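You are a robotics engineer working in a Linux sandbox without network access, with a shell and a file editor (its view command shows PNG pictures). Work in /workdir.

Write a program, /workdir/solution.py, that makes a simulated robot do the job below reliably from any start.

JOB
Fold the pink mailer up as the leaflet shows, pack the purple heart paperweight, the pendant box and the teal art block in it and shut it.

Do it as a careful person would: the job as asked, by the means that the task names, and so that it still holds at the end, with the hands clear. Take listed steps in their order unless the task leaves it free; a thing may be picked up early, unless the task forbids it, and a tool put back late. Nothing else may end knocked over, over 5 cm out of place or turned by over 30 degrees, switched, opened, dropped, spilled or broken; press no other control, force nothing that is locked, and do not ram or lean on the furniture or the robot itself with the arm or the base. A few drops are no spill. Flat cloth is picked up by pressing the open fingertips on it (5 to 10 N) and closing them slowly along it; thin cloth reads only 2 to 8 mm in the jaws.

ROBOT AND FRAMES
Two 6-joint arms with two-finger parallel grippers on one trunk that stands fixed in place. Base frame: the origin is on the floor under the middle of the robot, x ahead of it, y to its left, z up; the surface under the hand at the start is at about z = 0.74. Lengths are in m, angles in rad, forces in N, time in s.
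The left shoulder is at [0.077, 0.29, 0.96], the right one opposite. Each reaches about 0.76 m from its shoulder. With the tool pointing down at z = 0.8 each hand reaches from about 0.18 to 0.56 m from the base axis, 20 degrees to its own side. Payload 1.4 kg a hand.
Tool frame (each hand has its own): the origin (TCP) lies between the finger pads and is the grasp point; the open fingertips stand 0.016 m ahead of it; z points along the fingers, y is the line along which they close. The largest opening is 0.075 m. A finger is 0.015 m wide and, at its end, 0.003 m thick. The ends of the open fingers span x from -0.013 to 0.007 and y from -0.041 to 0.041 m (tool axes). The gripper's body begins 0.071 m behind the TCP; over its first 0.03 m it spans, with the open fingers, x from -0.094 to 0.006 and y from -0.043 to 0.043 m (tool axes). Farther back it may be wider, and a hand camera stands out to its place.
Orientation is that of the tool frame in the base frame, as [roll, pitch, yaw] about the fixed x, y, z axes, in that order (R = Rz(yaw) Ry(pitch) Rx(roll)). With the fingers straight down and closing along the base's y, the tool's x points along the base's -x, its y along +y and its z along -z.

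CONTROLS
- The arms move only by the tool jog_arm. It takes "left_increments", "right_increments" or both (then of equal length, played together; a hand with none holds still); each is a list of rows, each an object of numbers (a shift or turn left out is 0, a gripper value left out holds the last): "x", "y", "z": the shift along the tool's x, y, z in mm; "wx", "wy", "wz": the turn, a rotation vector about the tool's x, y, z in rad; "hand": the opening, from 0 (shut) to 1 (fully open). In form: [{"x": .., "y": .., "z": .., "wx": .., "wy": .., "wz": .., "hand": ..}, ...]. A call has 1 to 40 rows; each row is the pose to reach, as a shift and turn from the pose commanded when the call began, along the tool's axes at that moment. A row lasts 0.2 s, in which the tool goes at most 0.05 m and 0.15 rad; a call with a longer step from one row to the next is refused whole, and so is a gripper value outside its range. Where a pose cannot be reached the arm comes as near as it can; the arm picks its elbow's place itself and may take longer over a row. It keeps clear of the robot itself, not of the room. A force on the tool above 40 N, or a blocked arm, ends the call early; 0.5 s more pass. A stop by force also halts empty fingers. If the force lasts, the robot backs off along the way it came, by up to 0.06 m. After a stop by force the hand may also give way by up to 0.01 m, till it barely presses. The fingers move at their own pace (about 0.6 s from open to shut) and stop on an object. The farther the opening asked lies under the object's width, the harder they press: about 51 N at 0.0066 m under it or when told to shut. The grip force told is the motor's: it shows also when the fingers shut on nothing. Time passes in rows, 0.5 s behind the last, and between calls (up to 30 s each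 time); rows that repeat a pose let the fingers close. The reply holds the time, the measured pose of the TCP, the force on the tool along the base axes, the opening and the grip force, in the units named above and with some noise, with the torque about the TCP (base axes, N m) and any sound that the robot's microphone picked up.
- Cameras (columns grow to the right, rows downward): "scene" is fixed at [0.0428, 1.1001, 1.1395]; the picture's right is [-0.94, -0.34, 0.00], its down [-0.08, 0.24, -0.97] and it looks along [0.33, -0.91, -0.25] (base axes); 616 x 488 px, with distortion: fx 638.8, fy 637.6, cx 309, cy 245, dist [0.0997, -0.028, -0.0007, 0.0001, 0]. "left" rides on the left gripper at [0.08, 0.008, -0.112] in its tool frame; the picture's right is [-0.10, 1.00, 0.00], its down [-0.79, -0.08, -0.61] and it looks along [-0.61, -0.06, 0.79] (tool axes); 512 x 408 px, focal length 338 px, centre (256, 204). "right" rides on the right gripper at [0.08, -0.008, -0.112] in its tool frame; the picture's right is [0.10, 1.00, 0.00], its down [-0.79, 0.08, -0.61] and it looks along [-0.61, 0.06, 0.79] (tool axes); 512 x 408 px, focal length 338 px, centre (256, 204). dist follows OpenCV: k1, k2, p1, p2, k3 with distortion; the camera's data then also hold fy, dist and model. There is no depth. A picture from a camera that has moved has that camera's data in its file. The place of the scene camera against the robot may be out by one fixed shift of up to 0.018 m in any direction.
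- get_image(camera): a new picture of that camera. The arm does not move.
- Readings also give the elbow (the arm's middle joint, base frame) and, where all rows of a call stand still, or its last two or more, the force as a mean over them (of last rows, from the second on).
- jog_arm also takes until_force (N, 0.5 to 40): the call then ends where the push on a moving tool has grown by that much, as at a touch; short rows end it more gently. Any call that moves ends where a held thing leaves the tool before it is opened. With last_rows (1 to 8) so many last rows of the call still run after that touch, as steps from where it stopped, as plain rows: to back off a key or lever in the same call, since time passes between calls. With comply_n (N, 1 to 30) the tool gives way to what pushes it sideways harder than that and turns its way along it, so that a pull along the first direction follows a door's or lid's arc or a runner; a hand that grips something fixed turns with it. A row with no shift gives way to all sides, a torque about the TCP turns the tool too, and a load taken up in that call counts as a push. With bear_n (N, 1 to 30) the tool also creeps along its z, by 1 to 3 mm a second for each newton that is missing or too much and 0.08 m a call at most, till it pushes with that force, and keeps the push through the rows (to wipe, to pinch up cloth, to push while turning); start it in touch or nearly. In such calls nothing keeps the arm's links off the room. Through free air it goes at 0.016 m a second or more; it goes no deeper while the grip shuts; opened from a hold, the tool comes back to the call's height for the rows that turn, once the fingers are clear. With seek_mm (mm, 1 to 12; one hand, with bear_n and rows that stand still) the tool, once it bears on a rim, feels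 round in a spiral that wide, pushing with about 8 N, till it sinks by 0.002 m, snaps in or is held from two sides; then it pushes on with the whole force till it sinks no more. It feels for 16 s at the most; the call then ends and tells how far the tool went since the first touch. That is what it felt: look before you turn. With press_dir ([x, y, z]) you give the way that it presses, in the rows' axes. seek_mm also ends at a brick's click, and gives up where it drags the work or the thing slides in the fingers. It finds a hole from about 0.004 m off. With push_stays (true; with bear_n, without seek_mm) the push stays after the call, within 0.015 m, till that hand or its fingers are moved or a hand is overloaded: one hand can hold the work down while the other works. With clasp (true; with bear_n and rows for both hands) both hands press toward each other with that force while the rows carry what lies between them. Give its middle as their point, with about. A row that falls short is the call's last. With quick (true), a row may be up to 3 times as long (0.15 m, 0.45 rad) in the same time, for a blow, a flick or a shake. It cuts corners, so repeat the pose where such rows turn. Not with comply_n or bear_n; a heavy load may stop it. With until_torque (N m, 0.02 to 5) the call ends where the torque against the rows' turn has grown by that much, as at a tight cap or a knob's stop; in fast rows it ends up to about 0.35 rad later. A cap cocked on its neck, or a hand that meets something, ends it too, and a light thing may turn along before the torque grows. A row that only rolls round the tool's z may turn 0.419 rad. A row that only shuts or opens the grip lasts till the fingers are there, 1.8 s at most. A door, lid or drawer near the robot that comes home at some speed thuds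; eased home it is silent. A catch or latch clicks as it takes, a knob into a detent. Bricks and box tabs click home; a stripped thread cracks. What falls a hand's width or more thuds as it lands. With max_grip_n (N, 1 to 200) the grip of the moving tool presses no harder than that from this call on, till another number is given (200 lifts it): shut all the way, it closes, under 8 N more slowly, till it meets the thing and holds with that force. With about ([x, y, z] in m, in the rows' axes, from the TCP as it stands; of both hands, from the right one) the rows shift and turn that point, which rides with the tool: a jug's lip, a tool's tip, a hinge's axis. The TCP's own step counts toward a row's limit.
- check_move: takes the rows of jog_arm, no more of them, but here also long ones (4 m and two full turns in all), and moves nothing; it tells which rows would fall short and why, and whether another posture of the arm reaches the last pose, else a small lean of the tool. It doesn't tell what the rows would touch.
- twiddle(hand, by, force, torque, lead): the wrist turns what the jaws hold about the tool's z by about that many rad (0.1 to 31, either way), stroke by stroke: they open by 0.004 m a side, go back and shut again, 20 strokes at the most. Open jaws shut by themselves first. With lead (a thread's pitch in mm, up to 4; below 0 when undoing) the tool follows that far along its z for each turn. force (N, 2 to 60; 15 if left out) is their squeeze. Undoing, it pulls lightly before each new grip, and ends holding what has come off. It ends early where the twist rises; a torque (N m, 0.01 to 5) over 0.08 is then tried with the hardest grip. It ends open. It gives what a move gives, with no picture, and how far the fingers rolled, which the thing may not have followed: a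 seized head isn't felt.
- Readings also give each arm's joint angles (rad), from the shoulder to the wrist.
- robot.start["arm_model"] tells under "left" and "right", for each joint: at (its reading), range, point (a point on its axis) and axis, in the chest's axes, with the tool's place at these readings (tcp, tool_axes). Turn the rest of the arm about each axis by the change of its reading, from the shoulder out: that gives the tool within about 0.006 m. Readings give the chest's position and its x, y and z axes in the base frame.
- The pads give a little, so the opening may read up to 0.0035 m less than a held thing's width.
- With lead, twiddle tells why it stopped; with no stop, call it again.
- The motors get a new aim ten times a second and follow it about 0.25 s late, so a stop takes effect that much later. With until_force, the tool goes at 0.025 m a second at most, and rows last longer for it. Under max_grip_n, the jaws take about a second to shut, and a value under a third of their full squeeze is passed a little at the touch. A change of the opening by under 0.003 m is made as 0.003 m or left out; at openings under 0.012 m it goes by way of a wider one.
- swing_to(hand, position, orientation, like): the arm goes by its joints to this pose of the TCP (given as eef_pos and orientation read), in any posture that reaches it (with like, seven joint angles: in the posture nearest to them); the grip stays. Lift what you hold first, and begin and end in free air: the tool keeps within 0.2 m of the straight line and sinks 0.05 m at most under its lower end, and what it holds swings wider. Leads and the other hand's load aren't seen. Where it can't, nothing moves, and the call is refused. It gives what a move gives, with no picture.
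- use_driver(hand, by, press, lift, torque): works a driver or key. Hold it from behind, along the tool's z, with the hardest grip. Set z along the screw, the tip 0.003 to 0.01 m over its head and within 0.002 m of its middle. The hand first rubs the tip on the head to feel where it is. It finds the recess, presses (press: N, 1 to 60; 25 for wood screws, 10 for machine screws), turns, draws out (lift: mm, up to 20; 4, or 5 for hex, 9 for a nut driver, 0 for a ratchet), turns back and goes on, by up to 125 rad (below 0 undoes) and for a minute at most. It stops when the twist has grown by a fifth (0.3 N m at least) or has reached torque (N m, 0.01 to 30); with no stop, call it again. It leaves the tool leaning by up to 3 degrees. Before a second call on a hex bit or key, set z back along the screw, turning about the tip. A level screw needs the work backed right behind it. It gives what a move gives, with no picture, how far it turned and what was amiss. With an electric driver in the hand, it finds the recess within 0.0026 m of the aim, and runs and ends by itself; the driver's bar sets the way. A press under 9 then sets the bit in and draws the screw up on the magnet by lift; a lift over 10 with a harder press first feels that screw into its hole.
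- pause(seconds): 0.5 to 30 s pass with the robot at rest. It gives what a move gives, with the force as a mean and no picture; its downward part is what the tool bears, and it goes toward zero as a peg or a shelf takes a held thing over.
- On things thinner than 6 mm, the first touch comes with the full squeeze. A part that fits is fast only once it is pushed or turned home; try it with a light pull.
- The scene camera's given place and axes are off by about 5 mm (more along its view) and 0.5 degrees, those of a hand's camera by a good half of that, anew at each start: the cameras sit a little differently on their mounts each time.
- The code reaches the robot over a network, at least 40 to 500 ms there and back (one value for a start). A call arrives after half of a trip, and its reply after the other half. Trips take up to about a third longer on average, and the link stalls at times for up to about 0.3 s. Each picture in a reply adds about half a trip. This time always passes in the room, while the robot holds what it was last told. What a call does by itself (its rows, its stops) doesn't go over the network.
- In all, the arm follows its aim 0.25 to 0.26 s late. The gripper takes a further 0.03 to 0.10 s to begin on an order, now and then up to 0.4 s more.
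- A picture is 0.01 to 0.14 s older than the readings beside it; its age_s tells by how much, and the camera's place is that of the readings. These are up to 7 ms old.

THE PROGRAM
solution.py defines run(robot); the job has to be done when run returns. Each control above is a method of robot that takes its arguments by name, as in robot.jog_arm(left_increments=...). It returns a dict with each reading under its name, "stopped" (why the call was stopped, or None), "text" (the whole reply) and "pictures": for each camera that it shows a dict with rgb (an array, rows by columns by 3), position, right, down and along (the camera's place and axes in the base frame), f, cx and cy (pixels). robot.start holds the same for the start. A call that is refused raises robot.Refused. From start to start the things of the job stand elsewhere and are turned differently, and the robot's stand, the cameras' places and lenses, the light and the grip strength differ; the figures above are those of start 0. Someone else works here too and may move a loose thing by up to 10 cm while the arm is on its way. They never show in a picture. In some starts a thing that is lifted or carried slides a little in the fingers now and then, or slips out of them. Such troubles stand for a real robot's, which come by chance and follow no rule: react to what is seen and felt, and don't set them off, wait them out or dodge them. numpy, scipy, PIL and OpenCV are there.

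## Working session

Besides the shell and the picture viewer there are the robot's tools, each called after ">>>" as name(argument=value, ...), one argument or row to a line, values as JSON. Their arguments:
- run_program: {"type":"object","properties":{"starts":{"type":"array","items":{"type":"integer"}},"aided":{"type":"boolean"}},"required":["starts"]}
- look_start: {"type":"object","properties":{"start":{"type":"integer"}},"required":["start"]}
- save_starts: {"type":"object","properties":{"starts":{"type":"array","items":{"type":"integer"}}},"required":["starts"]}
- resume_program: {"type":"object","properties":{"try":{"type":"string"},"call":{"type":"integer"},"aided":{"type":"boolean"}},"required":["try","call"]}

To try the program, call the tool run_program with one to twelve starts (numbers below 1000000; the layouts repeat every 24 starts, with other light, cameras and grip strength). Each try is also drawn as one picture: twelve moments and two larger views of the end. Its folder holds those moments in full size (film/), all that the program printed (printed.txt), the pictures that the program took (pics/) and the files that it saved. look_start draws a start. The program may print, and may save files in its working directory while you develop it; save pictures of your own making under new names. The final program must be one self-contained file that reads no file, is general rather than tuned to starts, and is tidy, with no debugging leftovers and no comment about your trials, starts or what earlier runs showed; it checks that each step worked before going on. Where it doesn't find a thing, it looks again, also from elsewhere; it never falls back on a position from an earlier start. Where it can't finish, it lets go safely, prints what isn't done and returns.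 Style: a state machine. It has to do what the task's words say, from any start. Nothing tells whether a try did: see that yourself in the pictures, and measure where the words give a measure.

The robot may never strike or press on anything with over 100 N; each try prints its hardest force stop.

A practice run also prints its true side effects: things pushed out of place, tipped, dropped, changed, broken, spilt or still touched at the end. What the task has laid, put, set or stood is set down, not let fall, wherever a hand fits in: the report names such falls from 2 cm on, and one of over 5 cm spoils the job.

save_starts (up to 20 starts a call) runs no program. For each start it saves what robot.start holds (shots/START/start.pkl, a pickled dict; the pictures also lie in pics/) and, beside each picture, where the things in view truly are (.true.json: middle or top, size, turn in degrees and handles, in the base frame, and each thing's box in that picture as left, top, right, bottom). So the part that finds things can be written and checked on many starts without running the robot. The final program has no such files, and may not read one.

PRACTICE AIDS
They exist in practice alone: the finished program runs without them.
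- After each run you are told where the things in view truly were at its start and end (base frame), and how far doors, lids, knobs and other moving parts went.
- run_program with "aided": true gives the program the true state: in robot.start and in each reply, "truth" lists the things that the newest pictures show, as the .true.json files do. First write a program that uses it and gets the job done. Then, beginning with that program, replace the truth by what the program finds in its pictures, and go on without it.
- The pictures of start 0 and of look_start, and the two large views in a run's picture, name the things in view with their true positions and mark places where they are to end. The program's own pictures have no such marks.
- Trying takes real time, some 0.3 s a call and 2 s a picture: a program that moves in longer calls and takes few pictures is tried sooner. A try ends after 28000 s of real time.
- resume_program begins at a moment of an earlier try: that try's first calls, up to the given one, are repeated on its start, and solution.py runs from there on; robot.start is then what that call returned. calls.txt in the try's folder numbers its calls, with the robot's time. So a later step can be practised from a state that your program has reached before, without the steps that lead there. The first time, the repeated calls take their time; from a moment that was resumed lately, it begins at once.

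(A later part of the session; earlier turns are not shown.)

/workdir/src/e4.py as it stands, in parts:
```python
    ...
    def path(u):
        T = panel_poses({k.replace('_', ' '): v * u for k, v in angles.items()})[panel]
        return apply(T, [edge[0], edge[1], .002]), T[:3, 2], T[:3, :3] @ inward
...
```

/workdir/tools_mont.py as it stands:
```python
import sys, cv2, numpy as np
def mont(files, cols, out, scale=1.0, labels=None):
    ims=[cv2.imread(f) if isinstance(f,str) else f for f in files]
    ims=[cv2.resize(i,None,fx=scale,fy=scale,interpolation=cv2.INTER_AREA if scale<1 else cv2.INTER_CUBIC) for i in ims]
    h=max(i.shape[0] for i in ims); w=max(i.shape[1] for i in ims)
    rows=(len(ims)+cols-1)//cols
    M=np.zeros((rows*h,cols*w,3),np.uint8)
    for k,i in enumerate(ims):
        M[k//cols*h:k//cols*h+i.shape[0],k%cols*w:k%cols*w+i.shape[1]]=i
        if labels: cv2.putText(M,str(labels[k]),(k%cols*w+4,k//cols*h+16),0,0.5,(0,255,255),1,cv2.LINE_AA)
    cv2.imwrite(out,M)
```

View /workdir/tmp/m1.png

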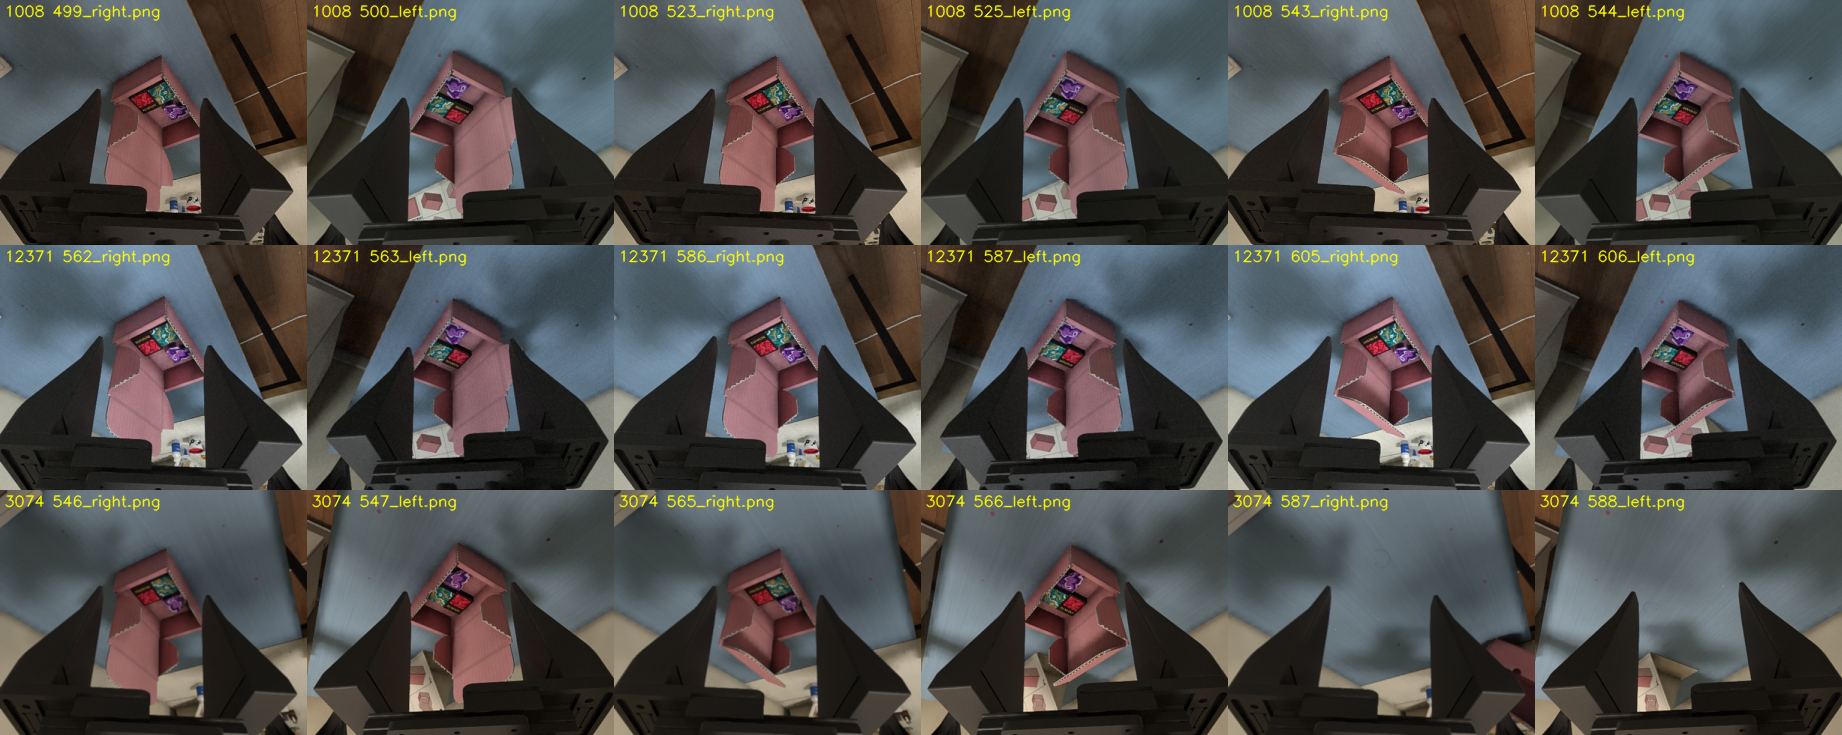

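>>> run_program(
  starts=[1008,3074,12371],
  aided=true,
)

```text
start 1008: the program ran to its end; ended at 1007 s after 515 calls; force stops 0; side effects: none; picture: runs/098_start1008/film.png
truly, at the start (base frame, m): pink mailer middle [0.405, -0.06, 0.741], turned -68.0 degrees; purple heart paperweight middle [0.484, 0.293, 0.748], turned 101.0 degrees; pink mailer inside top [0.408, -0.058, 0.743], turned -68.0 degrees; pendant box middle [0.691, 0.121, 0.748], turned 87.0 degrees; teal art block middle [0.436, -0.408, 0.748], turned 35.0 degrees; pink mailer left inner wall middle [0.337, 0.109, 0.741], turned to -0.0 degrees (shut 90.0, open 0.0); pink mailer left wall top middle [0.349, 0.08, 0.741], turned to -0.0 degrees (shut 90.0, open 0.0); pink mailer left outer wall middle [0.361, 0.05, 0.741], turned to -0.0 degrees (shut 90.0, open 0.0); pink mailer left front ear middle [0.291, 0.011, 0.741], turned to -0.0 degrees (shut 90.0, open 0.0); pink mailer left back ear middle [0.438, 0.069, 0.741], turned to 0.0 degrees (shut 90.0, open 0.0); pink mailer front wall middle [0.33, -0.089, 0.741], turned to 0.0 degrees (shut 90.0, open 0.0); pink mailer left lid wing middle [0.517, 0.091, 0.741], turned to 0.0 degrees (shut 90.0, open 0.0); pink mailer back wall middle [0.479, -0.03, 0.741], turned to -0.0 degrees (shut 90.0, open 0.0); pink mailer lid middle [0.553, 0.0, 0.741], turned to -0.0 degrees (shut 90.0, open 0.0); pink mailer right front ear middle [0.371, -0.189, 0.741], turned to -0.0 degrees (shut 90.0, open 0.0); pink mailer right outer wall middle [0.448, -0.169, 0.741], turned to -0.0 degrees (shut 90.0, open 0.0)
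truly, at the end (base frame, m): pink mailer left wall top middle [0.414, 0.085, 0.799], turned to 94.2 degrees (shut 90.0, open 0.0); pink mailer right wall top middle [0.417, -0.085, 0.799], turned to 94.8 degrees (shut 90.0, open 0.0); pink mailer left outer wall middle [0.414, 0.089, 0.771], turned to 89.5 degrees (shut 90.0, open 0.0); pink mailer left lid wing middle [0.416, 0.074, 0.776], turned to 98.7 degrees (shut 90.0, open 0.0); pink mailer left inner wall middle [0.414, 0.082, 0.771], turned to 85.1 degrees (shut 90.0, open 0.0); pink mailer right outer wall middle [0.417, -0.088, 0.771], turned to 89.5 degrees (shut 90.0, open 0.0); pink mailer right lid wing middle [0.417, -0.073, 0.776], turned to 98.9 degrees (shut 90.0, open 0.0); pink mailer right inner wall middle [0.417, -0.081, 0.771], turned to 84.4 degrees (shut 90.0, open 0.0); pink mailer lid middle [0.416, 0.0, 0.797], turned to 91.4 degrees (shut 90.0, open 0.0); pink mailer front wall middle [0.364, 0.0, 0.77], turned to 89.2 degrees (shut 90.0, open 0.0); pink mailer tuck flap middle [0.367, 0.0, 0.769], turned to 88.1 degrees (shut 90.0, open 0.0); pink mailer back wall middle [0.466, 0.001, 0.771], turned to 91.2 degrees (shut 90.0, open 0.0); gold paste cup middle [0.41, 0.49, 0.768], turned -40.0 degrees; small riser cup middle [0.493, 0.49, 0.76], turned -20.0 degrees; mailer leaflet middle [0.659, -0.443, 0.873], turned -105.0 degrees
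truly, parts that move: pink mailer left inner wall turns from 90 (shut) to 0 (open) degrees: -0 at the start, -0 to 111.5 on the way, 85.1 at the end; pink mailer left wall top turns from 90 (shut) to 0 (open) degrees: -0 at the start, -0 to 95.1 on the way, 94.2 at the end; pink mailer left outer wall turns from 90 (shut) to 0 (open) degrees: -0 at the start, -0 to 90.4 on the way, 89.5 at the end; pink mailer left front ear turns from 90 (shut) to 0 (open) degrees: -0 at the start, -22.8 to 157.7 on the way, 89.4 at the end; pink mailer left back ear turns from 90 (shut) to 0 (open) degrees: 0 at the start, -0.1 to 163.9 on the way, 89.5 at the end; pink mailer front wall turns from 90 (shut) to 0 (open) degrees: 0 at the start, 0 to 144.5 on the way, 89.2 at the end; pink mailer left lid wing turns from 90 (shut) to 0 (open) degrees: 0 at the start, -1.7 to 172 on the way, 98.7 at the end; pink mailer back wall turns from 90 (shut) to 0 (open) degrees: -0 at the start, -0 to 91.3 on the way, 91.2 at the end
The mailer is folded, packed and shut.

start 3074: the program ran to its end; ended at 1027 s after 543 calls; force stops 0; side effects: none; picture: runs/098_start3074/film.png
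truly, at the start (base frame, m): pink mailer middle [0.328, -0.011, 0.741], turned -105.0 degrees; purple heart paperweight middle [0.401, 0.273, 0.748], turned 40.0 degrees; pink mailer inside top [0.332, -0.012, 0.743], turned -105.0 degrees; pendant box middle [0.573, 0.104, 0.748], turned -58.0 degrees; teal art block middle [0.355, -0.29, 0.748], turned -56.0 degrees; pink mailer left front ear middle [0.279, 0.112, 0.741], turned to -0.0 degrees (shut 90.0, open 0.0); pink mailer left wall top middle [0.366, 0.134, 0.741], turned to -0.0 degrees (shut 90.0, open 0.0); pink mailer left inner wall middle [0.374, 0.164, 0.741], turned to -0.0 degrees (shut 90.0, open 0.0); pink mailer left outer wall middle [0.358, 0.102, 0.741], turned to -0.0 degrees (shut 90.0, open 0.0); pink mailer right front ear middle [0.225, -0.095, 0.741], turned to -0.0 degrees (shut 90.0, open 0.0); pink mailer right outer wall middle [0.299, -0.125, 0.741], turned to -0.0 degrees (shut 90.0, open 0.0); pink mailer right wall top middle [0.291, -0.156, 0.741], turned to -0.0 degrees (shut 90.0, open 0.0); pink mailer front wall middle [0.251, 0.009, 0.741], turned to 0.0 degrees (shut 90.0, open 0.0); pink mailer right inner wall middle [0.283, -0.187, 0.741], turned to -0.0 degrees (shut 90.0, open 0.0); pink mailer left back ear middle [0.432, 0.073, 0.741], turned to 0.0 degrees (shut 90.0, open 0.0); pink mailer right back ear middle [0.378, -0.135, 0.741], turned to 0.0 degrees (shut 90.0, open 0.0)
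truly, at the end (base frame, m): pink mailer left wall top middle [0.422, 0.077, 0.799], turned to 93.7 degrees (shut 90.0, open 0.0); pink mailer right wall top middle [0.432, -0.094, 0.799], turned to 94.4 degrees (shut 90.0, open 0.0); pink mailer left outer wall middle [0.422, 0.08, 0.771], turned to 89.5 degrees (shut 90.0, open 0.0); pink mailer left lid wing middle [0.424, 0.066, 0.776], turned to 97.3 degrees (shut 90.0, open 0.0); pink mailer left inner wall middle [0.422, 0.073, 0.771], turned to 85.6 degrees (shut 90.0, open 0.0); pink mailer right outer wall middle [0.432, -0.097, 0.771], turned to 89.5 degrees (shut 90.0, open 0.0); pink mailer right lid wing middle [0.432, -0.082, 0.776], turned to 97.9 degrees (shut 90.0, open 0.0); pink mailer right inner wall middle [0.431, -0.09, 0.771], turned to 84.9 degrees (shut 90.0, open 0.0); pink mailer lid middle [0.427, -0.008, 0.797], turned to 91.4 degrees (shut 90.0, open 0.0); pink mailer front wall middle [0.375, -0.011, 0.77], turned to 89.2 degrees (shut 90.0, open 0.0); pink mailer tuck flap middle [0.378, -0.011, 0.769], turned to 88.1 degrees (shut 90.0, open 0.0); pink mailer back wall middle [0.478, -0.006, 0.771], turned to 91.2 degrees (shut 90.0, open 0.0); small riser cup middle [0.393, 0.49, 0.76], turned -20.0 degrees; mailer leaflet middle [0.548, -0.483, 0.873], turned -96.0 degrees; red paste cup middle [0.476, 0.49, 0.768], turned -90.0 degrees; alcohol dropper middle [0.559, 0.49, 0.789], turned -90.0 degrees
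truly, parts that move: pink mailer left front ear turns from 90 (shut) to 0 (open) degrees: -0 at the start, -21.8 to 158.9 on the way, 89.4 at the end; pink mailer left wall top turns from 90 (shut) to 0 (open) degrees: -0 at the start, -0 to 95 on the way, 93.7 at the end; pink mailer left inner wall turns from 90 (shut) to 0 (open) degrees: -0 at the start, -0 to 110.9 on the way, 85.6 at the end; pink mailer left outer wall turns from 90 (shut) to 0 (open) degrees: -0 at the start, -0 to 90.1 on the way, 89.5 at the end; pink mailer right front ear turns from 90 (shut) to 0 (open) degrees: -0 at the start, -21.8 to 157.5 on the way, 89.4 at the end; pink mailer right outer wall turns from 90 (shut) to 0 (open) degrees: -0 at the start, -0.2 to 90.3 on the way, 89.5 at the end; pink mailer right wall top turns from 90 (shut) to 0 (open) degrees: -0 at the start, -0 to 95.3 on the way, 94.4 at the end; pink mailer front wall turns from 90 (shut) to 0 (open) degrees: 0 at the start, 0 to 144.2 on the way, 89.2 at the end
The mailer is folded, packed and shut.

start 12371: the program ran to its end; ended at 1020 s after 528 calls; force stops 0; side effects: none; picture: runs/098_start12371/film.png
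truly, at the start (base frame, m): pink mailer middle [0.415, 0.026, 0.741], turned -115.0 degrees; purple heart paperweight middle [0.614, 0.151, 0.748], turned 90.0 degrees; pink mailer inside top [0.418, 0.024, 0.743], turned -115.0 degrees; pendant box middle [0.395, 0.258, 0.748], turned -3.0 degrees; teal art block middle [0.414, -0.31, 0.748], turned -152.0 degrees; pink mailer right wall top middle [0.351, -0.11, 0.741], turned to -0.0 degrees (shut 90.0, open 0.0); pink mailer right inner wall middle [0.338, -0.139, 0.741], turned to -0.0 degrees (shut 90.0, open 0.0); pink mailer right outer wall middle [0.365, -0.081, 0.741], turned to -0.0 degrees (shut 90.0, open 0.0); pink mailer right front ear middle [0.298, -0.038, 0.741], turned to -0.0 degrees (shut 90.0, open 0.0); pink mailer right back ear middle [0.441, -0.105, 0.741], turned to 0.0 degrees (shut 90.0, open 0.0); pink mailer left front ear middle [0.388, 0.157, 0.741], turned to -0.0 degrees (shut 90.0, open 0.0); pink mailer front wall middle [0.342, 0.06, 0.741], turned to 0.0 degrees (shut 90.0, open 0.0); pink mailer left outer wall middle [0.464, 0.132, 0.741], turned to -0.0 degrees (shut 90.0, open 0.0); pink mailer back wall middle [0.488, -0.008, 0.741], turned to -0.0 degrees (shut 90.0, open 0.0); pink mailer right lid wing middle [0.518, -0.13, 0.741], turned to 0.0 degrees (shut 90.0, open 0.0); pink mailer left wall top middle [0.478, 0.162, 0.741], turned to -0.0 degrees (shut 90.0, open 0.0)
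truly, at the end (base frame, m): pink mailer right wall top middle [0.427, -0.08, 0.799], turned to 94.8 degrees (shut 90.0, open 0.0); pink mailer left wall top middle [0.444, 0.089, 0.799], turned to 93.9 degrees (shut 90.0, open 0.0); pink mailer right outer wall middle [0.427, -0.084, 0.771], turned to 89.5 degrees (shut 90.0, open 0.0); pink mailer left lid wing middle [0.444, 0.078, 0.776], turned to 97.2 degrees (shut 90.0, open 0.0); pink mailer left outer wall middle [0.445, 0.092, 0.771], turned to 89.5 degrees (shut 90.0, open 0.0); pink mailer right lid wing middle [0.43, -0.069, 0.776], turned to 98.7 degrees (shut 90.0, open 0.0); pink mailer right inner wall middle [0.428, -0.077, 0.771], turned to 84.4 degrees (shut 90.0, open 0.0); pink mailer left inner wall middle [0.444, 0.085, 0.771], turned to 85.4 degrees (shut 90.0, open 0.0); pink mailer lid middle [0.436, 0.004, 0.797], turned to 91.5 degrees (shut 90.0, open 0.0); pink mailer front wall middle [0.384, 0.009, 0.77], turned to 89.3 degrees (shut 90.0, open 0.0); pink mailer tuck flap middle [0.387, 0.009, 0.769], turned to 88.0 degrees (shut 90.0, open 0.0); pink mailer back wall middle [0.486, -0.001, 0.771], turned to 91.2 degrees (shut 90.0, open 0.0); mailer leaflet middle [0.647, -0.448, 0.873], turned -116.0 degrees
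truly, parts that move: pink mailer right wall top turns from 90 (shut) to 0 (open) degrees: -0 at the start, -0 to 95.3 on the way, 94.8 at the end; pink mailer right inner wall turns from 90 (shut) to 0 (open) degrees: -0 at the start, -0 to 109.9 on the way, 84.4 at the end; pink mailer right outer wall turns from 90 (shut) to 0 (open) degrees: -0 at the start, -0 to 90.4 on the way, 89.5 at the end; pink mailer right front ear turns from 90 (shut) to 0 (open) degrees: -0 at the start, -25.7 to 158.4 on the way, 89.4 at the end; pink mailer right back ear turns from 90 (shut) to 0 (open) degrees: 0 at the start, -0.1 to 148.9 on the way, 89.5 at the end; pink mailer left front ear turns from 90 (shut) to 0 (open) degrees: -0 at the start, -25.7 to 158.3 on the way, 89.4 at the end; pink mailer front wall turns from 90 (shut) to 0 (open) degrees: 0 at the start, 0 to 145.6 on the way, 89.3 at the end; pink mailer left outer wall turns from 90 (shut) to 0 (open) degrees: -0 at the start, -0.1 to 90.4 on the way, 89.5 at the end
The mailer is folded, packed and shut.
```

```bash
cd /workdir && cat d/dev0.py; tail -75 runs/097_start1008/calls.txt | cut -c1-60 | paste - - - ; sed -n '/MARK tuck_lid1/,/MARK press/p' runs/098_start1008/trace.txt | cut -c1-220
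```

```text
import pickle, base64, sys, copy
np.set_printoptions(precision=3, suppress=True, linewidth=200)
SHORT = {'front wall': 'F', 'back wall': 'B', 'lid': 'lid', 'tuck flap': 'tuck', 'left front ear': 'feL', 'right front ear': 'feR', 'left back ear': 'beL', 'right back ear': 'beR',
         'left outer wall': 'oL', 'right outer wall': 'oR', 'left wall top': 'tL', 'right wall top': 'tR', 'left inner wall': 'iL', 'right inner wall': 'iR', 'left lid wing': 'wL', 'right lid wing': 'wR'}
NAME = dict(F='front', B='back', lid='lid', tuck='tuck', **{a + t: b + t for a, b in dict(fe='front ear', be='back ear', o='outer', t='top', i='inner', w='wing').items() for t in 'LR'})
HIDE = {'<lambda>', 'go', '_srun', 'call', 'play', 'follow', 'run', 'wrapped', '<listcomp>', '<genexpr>', '<module>', 'main', 'step'}
class Log:
    def __init__(self, robot, base=0):
        self.r = robot; self.start = robot.start; self.Refused = robot.Refused; self.log = [('start', {}, robot.start)]; self.n = base; self.last = robot.start; self.marks = {}
        self.lines = []; self.known = {}; self.shown = {}; self.rig = None; self.mailer = None; self.film = None; self.M = None
    def note(self, *a):
        self.lines.append('      # ' + ' '.join(str(x) for x in a))
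    def __getattr__(self, name):
        def call(**k):
            f = sys._getframe(1); names = []
            while f is not None and f.f_globals is globals():
                if f.f_code.co_name not in HIDE: names.append(f.f_code.co_name)
                f = f.f_back
            self.n += 1
            r = getattr(self.r, name)(**k); self.log.append((name, k, r)); self.last = r; r['n'] = self.n; r['where'] = '.'.join(names[::-1][-4:])
            s = f"{self.n:4d} {r.get('clock', 0) or 0:5.0f} {r['where']}"
            for t in r.get('truth', []):
                if 'now' in t and t['name'].startswith('pink mailer '): self.known[SHORT[t['name'][12:]]] = t['now']
                if t['name'][:4] in ('purp', 'pend', 'teal'):
                    v = (*np.round(np.array(t['centre']) * 1e3).astype(int).tolist(), t['yaw'], t['tilt']); o = self.shown.get(t['name'][:4])
                    if o is None or np.abs(np.subtract(v, o)).max() > 1: s += f" {t['name'][:4]}={v}"; self.shown[t['name'][:4]] = v
                if t['name'] == 'pink mailer': self.M = (*t['centre'][:2], t['yaw'], t['tilt'])
            ch = {n: v for n, v in self.known.items() if abs(v - self.shown.get(n, 0)) > 1.5}; self.shown.update(ch)
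            s += ' | ' + ' '.join(f'{n}={v:.0f}' for n, v in ch.items())
            if self.M and self.M != self.shown.get('M'): s += f' M={self.M[0]*1e3:.0f},{self.M[1]*1e3:.0f},{self.M[2]:.0f},t{self.M[3]}'; self.shown['M'] = self.M
            if name == 'get_image' and self.rig:
                r['arms'] = {sd: dict(cast=a.cast, error=a.error.copy(), q=a.q.copy(), gap=a.gap) for sd, a in self.rig.arms.items()}; r['known'] = dict(self.known); r['M'] = self.M
                if self.mailer: r['belief'] = (self.mailer.place.copy(), dict(self.mailer.angles))
            if any('heard' in l for l in r['text'].split('\n')): s += ' ' + ' '.join(l for l in r['text'].split('\n') if 'heard' in l)
            if r['stopped']: s += ' STOP ' + r['stopped']; print('STOP', self.n, r['where'], r['stopped'][:90])
            self.lines.append(s); self.moved = [sd for sd in SIDES if sd + '_increments' in k or k.get('hand') == sd]
            return r
        return call
    def save(self):
        pickle.dump(self.log, open('log.pkl', 'wb')); pickle.dump(self.marks, open('marks.pkl', 'wb')); open('trace.txt', 'w').write('\n'.join(self.lines) + '\n')

def _wrap():
    play = Rig.play
    def wrapped(self, rows, **o):
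        L = self.robot; L.rig = self
        try: play(self, rows, **o)
        finally:
            M = L.mailer.frame if L.mailer else np.eye(4)
            for sd in rows:
                a = self[sd]; p = apply(inv(M) @ a.loaded(), [.003, 0, .016]); g = apply(inv(M) @ a.goal, [.003, 0, .016])
                L.lines[-1] += f" |{sd[0]} {np.round(p * 1e3).astype(int)} d{np.round((p - g) * 1e3).astype(int)} g{a.gap * 1e3:.1f}/{L.last.get(sd + '_finger_force', 0):.0f} F{np.linalg.norm(a.force):.0f}"
            if L.film:
                for c in L.film(list(rows), L.last.get('where', '')): L.get_image(camera=c); L.lines.pop() if L.lines[-1].endswith('| ') else None
    Rig.play = wrapped
_wrap()

def mark(rig, name, **state):
    r = rig.robot
    r.marks[name] = dict(n=r.n, start={k: v for k, v in r.start.items() if k not in ('pictures', 'truth')} | {'pictures': {s: {'rgb': np.zeros((4, 4, 3), 'u1')} for s in SIDES}}, clicks=rig.clicks, known=dict(r.known), M=r.M,
                         arms={s: dict(cast=a.cast, error=a.error, aim=a.aim, aim_q=a.aim_q, hand=a.hand, q=a.q, gap=a.gap, force=a.force, goal=a.goal) for s, a in rig.arms.items()}, state=pickle.loads(pickle.dumps(state)))
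    r.lines.append(f'MARK {name} {r.n}')

def restore(robot):
    m = pickle.loads(base64.b64decode(RESUME)); robot = Log(robot, m['n']); robot.start = {'pictures': {s: {'rgb': np.zeros((4, 4, 3), 'u1')} for s in SIDES}} | m['start']; rig = Rig(robot); robot.rig = rig
    robot.known = dict(m.get('known', {})); robot.M = m.get('M'); rig.clicks = m.get('clicks', 0)
    for s in SIDES:
        rig[s].__dict__.update(m['arms'][s])
        if 'goal' not in m['arms'][s]: rig[s].goal = rig[s].tool(rig[s].aim_q)
    return rig, m['state']

def angles_known(rig):
    return {NAME[k]: v for k, v in rig.robot.known.items()}
487 950.4 s get_image	488 950.7 s get_image	489 957.7 s jog_arm
490 959.2 s jog_arm	491 960.7 s jog_arm	492 962.0 s jog_arm
493 965.3 s jog_arm	494 971.6 s jog_arm	495 972.5 s swing_to
496 973.4 s swing_to	497 977.9 s jog_arm	498 979.0 s jog_arm
499 980.5 s jog_arm	500 981.6 s jog_arm	501 983.1 s jog_arm
502 985.0 s jog_arm	503 986.4 s swing_to	504 987.5 s jog_arm
505 988.8 s swing_to	506 991.5 s jog_arm	507 994.2 s jog_arm
508 994.4 s get_image	509 994.7 s get_image	510 1001.6 s jog_arm
511 1003.1 s jog_arm	512 1004.6 s jog_arm	513 1005.9 s jog_arm
514 1010.6 s jog_arm	515 1018.6 s jog_arm	516 1020.7 s jog_arm
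517 1023.8 s jog_arm	518 1025.1 s jog_arm	519 1026.6 s jog_arm
520 1029.7 s jog_arm	521 1032.4 s jog_arm	522 1032.6 s get_image
523 1032.9 s get_image	524 1040.1 s jog_arm	525 1041.6 s jog_arm
526 1043.1 s jog_arm	527 1044.4 s jog_arm	528 1048.7 s jog_arm
529 1056.7 s jog_arm	530 1058.8 s jog_arm	531 1061.9 s jog_arm
532 1063.2 s jog_arm	533 1064.7 s jog_arm	534 1067.8 s jog_arm
535 1070.7 s jog_arm	536 1070.9 s get_image	537 1071.2 s get_image
538 1078.5 s jog_arm	539 1080.0 s jog_arm	540 1081.5 s jog_arm
541 1082.8 s jog_arm	542 1087.3 s jog_arm	543 1095.5 s jog_arm
544 1099.9 s jog_arm	545 1101.0 s jog_arm	546 1102.5 s jog_arm
547 1103.8 s jog_arm	548 1105.3 s jog_arm	549 1107.0 s jog_arm
550 1108.3 s swing_to	551 1109.8 s swing_to	552 1112.5 s jog_arm
553 1115.2 s jog_arm	554 1115.4 s get_image	555 1115.7 s get_image
556 1119.8 s jog_arm	557 1120.9 s jog_arm	558 1122.0 s jog_arm
559 1123.3 s swing_to	560 1124.4 s jog_arm	561 1125.8 s swing_to
MARK tuck_lid1 492
 493   958 borne_on |  |r [ 83 -13  86] d[-1 -1  2] g60.0/0 F1
 494   959 borne_on |  |r [ 83 -12  64] d[-1  0  0] g60.0/0 F3
 495   961 borne_on.bear |  |r [ 82 -13  65] d[-2 -1  1] g60.0/0 F13
 496   962 borne_on.bear |  |r [ 81 -14  65] d[-3 -2  1] g60.0/0 F21
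 497   965 shut |  |l [  1  56 188] d[ 1 -2  3] g49.8/0 F3
 498   973 shut | lid=66 tuck=116 wR=109 M=409,-5,-90,t0 |l [  2 -27  83] d[2 2 4] g33.8/2 F6
 499   975 borne_on purp=(407, 37, 751, 137.0, 0) pend=(446, -26, 751, -180.0, 0) teal=(399, -26, 751, -1.0, 0) | lid=64 tuck=114 wR=99 M=419,-2,-90,t0 |r [135 -32 130] d[ 1  0 -4] g60.0/0 F2
 500   978 shut purp=(403, 40, 751, 137.0, 0) pend=(443, -24, 751, -179.0, 0) teal=(396, -24, 751, -1.0, 0) | lid=91 tuck=88 M=415,0,-89,t0 |l [ -1 -51  55] d[-1  4  0] g67.6/1 F4
 501   980 shut |  |l [  0 -50  55] d[0 5 0] g67.6/0 F6
 502   981 shut |  |l [-71 -59 107] d[ 1  3 -1] g67.6/0 F1
 503   984 inspect.rest |  |r [165 -79 215] d[-1  1  0] g74.9/0 F1
 504   987 inspect.rest |  |l [-164  -76  215] d[0 1 0] g74.5/0 F2
 505     0 inspect.look | 
 506     0 inspect.look | 
      # BELIEF [426.  -2. -89.] back earR=86 wingR=99 topL=78 innerL=101 wingL=99 tip=0 [[409, 26, 178, 'P'], [454, -23, 90, 'P'], [407, -19, 90, 'P']] cpu 3
MARK press_lid_home1 506
```

```bash
cd /workdir && cat > tmp/v5.py <<'EOF'
import glob,sys; sys.path.insert(0,'/workdir')
from tools_mont import mont
fs=[];lb=[]
for k in (1008,12371):
    f=sorted(glob.glob(f'/workdir/runs/097_start{k}/pics/*.png'))[-8:]; fs+=f; lb+=[f'{k} '+x.split('/')[-1] for x in f]
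import cv2
mont([cv2.imread(f)[40:330,110:400] for f in fs],8,'tmp/m1.png',.85,lb)
EOF
./py tmp/v5.py
```

```text
(no output)
```

View /workdir/tmp/m1.png

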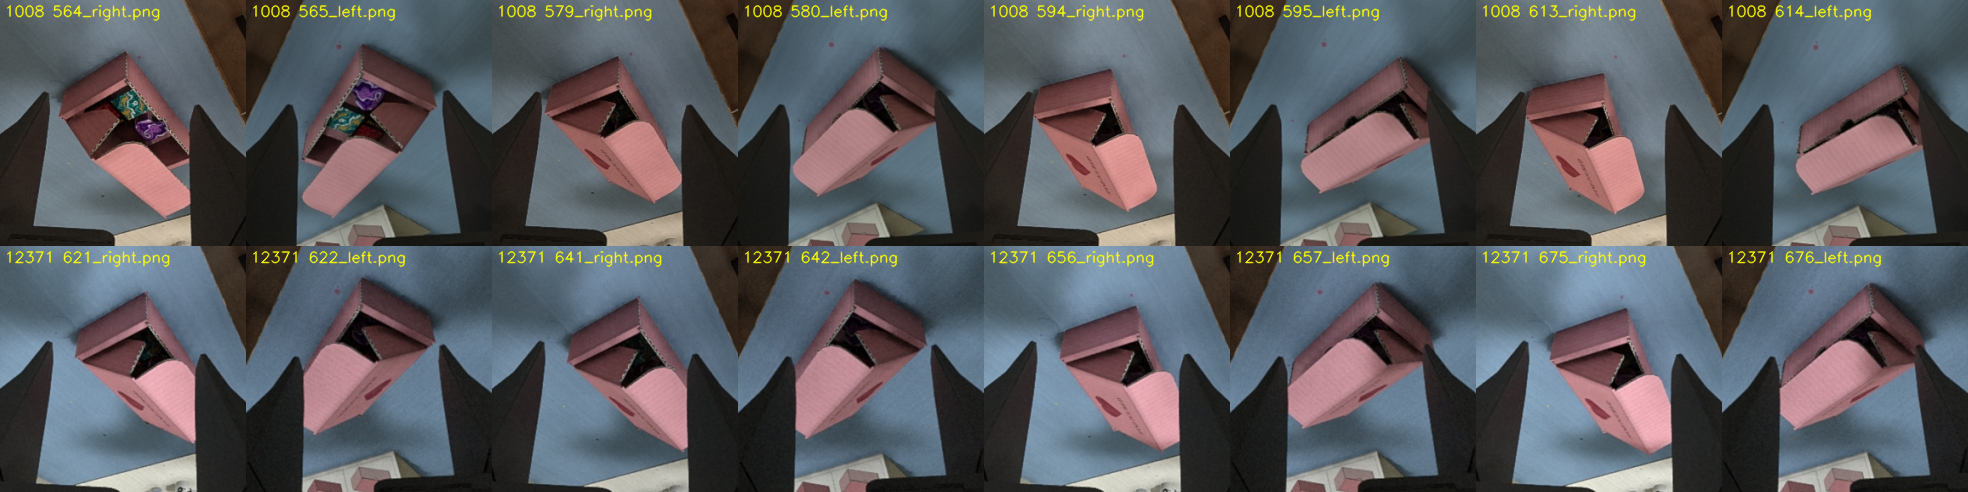

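```bash
cd /workdir && wc -l s/*.py && cat s/lid.py
```

```text
  172 s/arm.py
   90 s/calib.py
  122 s/card.py
  297 s/fold.py
  153 s/hand.py
  156 s/items.py
  148 s/job.py
  121 s/kin.py
   91 s/lid.py
  378 s/pack.py
   38 s/rest.py
  129 s/track.py
  153 s/vision.py
 2048 total


# ---- Shutting the lid ----------------------------------------------------------------------------


class Closer(Folder):
    """The moves that shut the folded mailer. One hand bears on a side wall meanwhile."""
    lid_is_home = False

    def wing(self, hand):
        """Turn a wing in with the wrist, then squeeze it against the lid so that its crease sets."""
        name, h = 'wing' + hand.tag, hand.sign

        def on_wing(angle):
            return self.mailer.panel(name, {name: angle}) @ hand_pose(mm(h * 103, 167.4, 1.5), [-h * np.sin(55 * DEG), -np.cos(55 * DEG), 0], h * UP)

        def astride(x, y):
            return self.mailer.panel('lid') @ hand_pose(mm(h * x, 155, 53 - y), [-h * np.sin(62 * DEG), -np.cos(62 * DEG), 0], h * UP)

        with self.borne_on(self.other(hand)):
            first = self.mailer.angles[name]
            if first < 45:
                hand.go(shift(mm(0, -40, 0)) @ drawn_back(on_wing(first), .075), gap=.037)
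                hand.pinch(on_wing(first), .037, 30)
                hand.follow([on_wing(a) for a in np.r_[sweep(first, 108, 7), 108, sweep(108, 60, 8)]])
                hand.let_go(.022, .04)
            hand.go(shift(mm(0, 0, 10)) @ astride(135, 10), astride(115, 41), gap=.036)
            hand.go(astride(48, 41), speed=.06)
            hand.follow([astride(48, y) for y in (43, 45, 47, 47)], 0., max_grip_n=12)
            self.rig.pause(3)
            hand.follow([astride(48, y) for y in (45, 43, 41, 41)], .036)
            hand.go(astride(130, 41), speed=.08)
            hand.go(astride(150, 0))

    def crease_tuck(self):
        """Take the tuck flap by its edge and turn it forward with the wrist, while the lid leans back."""
        def at(angles):
            return self.mailer.panel('tuck', dict(zip(('lid', 'tuck'), angles))) @ hand_pose(
                mm(-25, 238, 1.5), [np.cos(44 * DEG), -np.sin(44 * DEG), 0], -UP)

        first, most, last = (self.mailer.angles['lid'], self.mailer.angles['tuck']), (-38, 116), (4, 70)
        with self.borne_on(self.right):
            self.left.pinch(at(first), .04, 30, .05)
            self.left.follow([at(angles) for angles in np.linspace(first, most, 18)])
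            self.rig.pause(10)
            self.left.follow([at(angles) for angles in np.linspace(most, last, 7)])
            self.left.let_go(.024, .05)
            self.left.rest()

    def shut(self):
        """Straddle the tuck flap's crease: one finger bends the flap in behind the front wall, the other presses the lid home."""
        def tips(lid, tuck):
            return [tip_on(name, self.mailer, 0, y, 0, {'lid': lid, 'tuck': tuck}) for name, y in (('lid', 182), ('tuck', 238))]

        def at(point, finger, slope, gap):
            turn = rot(X * slope)
            return hand_pose(point, turn @ lean(X, 54), turn @ Y, TIP + [0, finger * gap / 2, 0])

        def leading(angles):
            on_lid, on_tuck = tips(*angles)
            span = on_lid - on_tuck
            slope, gap = max(np.arctan2(span[2], span[1]), -5 * DEG), np.linalg.norm(span)
            levers = [(tips(*(angles + step))[1] - on_tuck)[1:] / DEG for step in np.eye(2)]
            moments = np.clip((angles - first) / 35, 0, 1) * [.17, .13]
            return at(on_tuck, -1, slope, gap), gap, np.r_[0, np.linalg.solve(levers, moments)]

        hand = self.left
        first = lid, tuck = np.array([self.mailer.angles['lid'], self.mailer.angles['tuck']])
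        stops = [first, (np.clip(lid + 4, 30, 48), tuck + 6), (47, max(tuck + 8, 88)), (50, 104), (52, 114), (61, 113), (68, 108)]
        poses, gaps, pushes = zip(*[leading(angles) for a, b in zip(stops, stops[1:]) for angles in np.linspace(a, b, 6, endpoint=False)])
        lids = np.r_[68, 68, 69, np.linspace(70, 91, 8)]
        opening = np.interp(lids, [68, 76], [gaps[-1] + .006, .068])
        with self.borne_on(self.right, 84, -12, .06, 65):
            hand.go(shift(.012 * UP) @ drawn_back(poses[0], .055), shift(.012 * UP) @ poses[0], gap=gaps[0])
            with suppress(Slipped):  # the lid may lag behind the finger
                hand.follow(poses, gaps, pushes, max_grip_n=12)
            if np.linalg.norm(hand.where() - apply(poses[-1], TIP)) > .014:
                hand.follow(poses[::-2], gaps[::-2])
                raise Failure('the lid jams')
        hand.follow([at(tips(a, 90)[0], 1, np.interp(a, [68, 80], [30, 8]) * DEG, gap) for a, gap in zip(lids, opening)], opening, -4 * UP)
        hand.follow([hand.goal] * 3, pushes=-6 * UP)
        hand.go(drawn_back(hand.goal, .09))

    def press_lid(self):
        """Press on the front edge of the lid, and feel whether it goes down to the walls."""
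        T = hand_pose(mm(0, -36, 62), lean(X, 15), Y)
        self.left.go(shift(.06 * UP) @ T, shift(.03 * UP) @ T, gap=0)
        self.left.follow(self.left.line(T, speed=.04), pushes=-2 * UP)
        self.left.bear(T, 12)
        self.lid_is_home = self.left.where()[2] < .067
        self.left.go(T, shift(.05 * UP) @ T)
```

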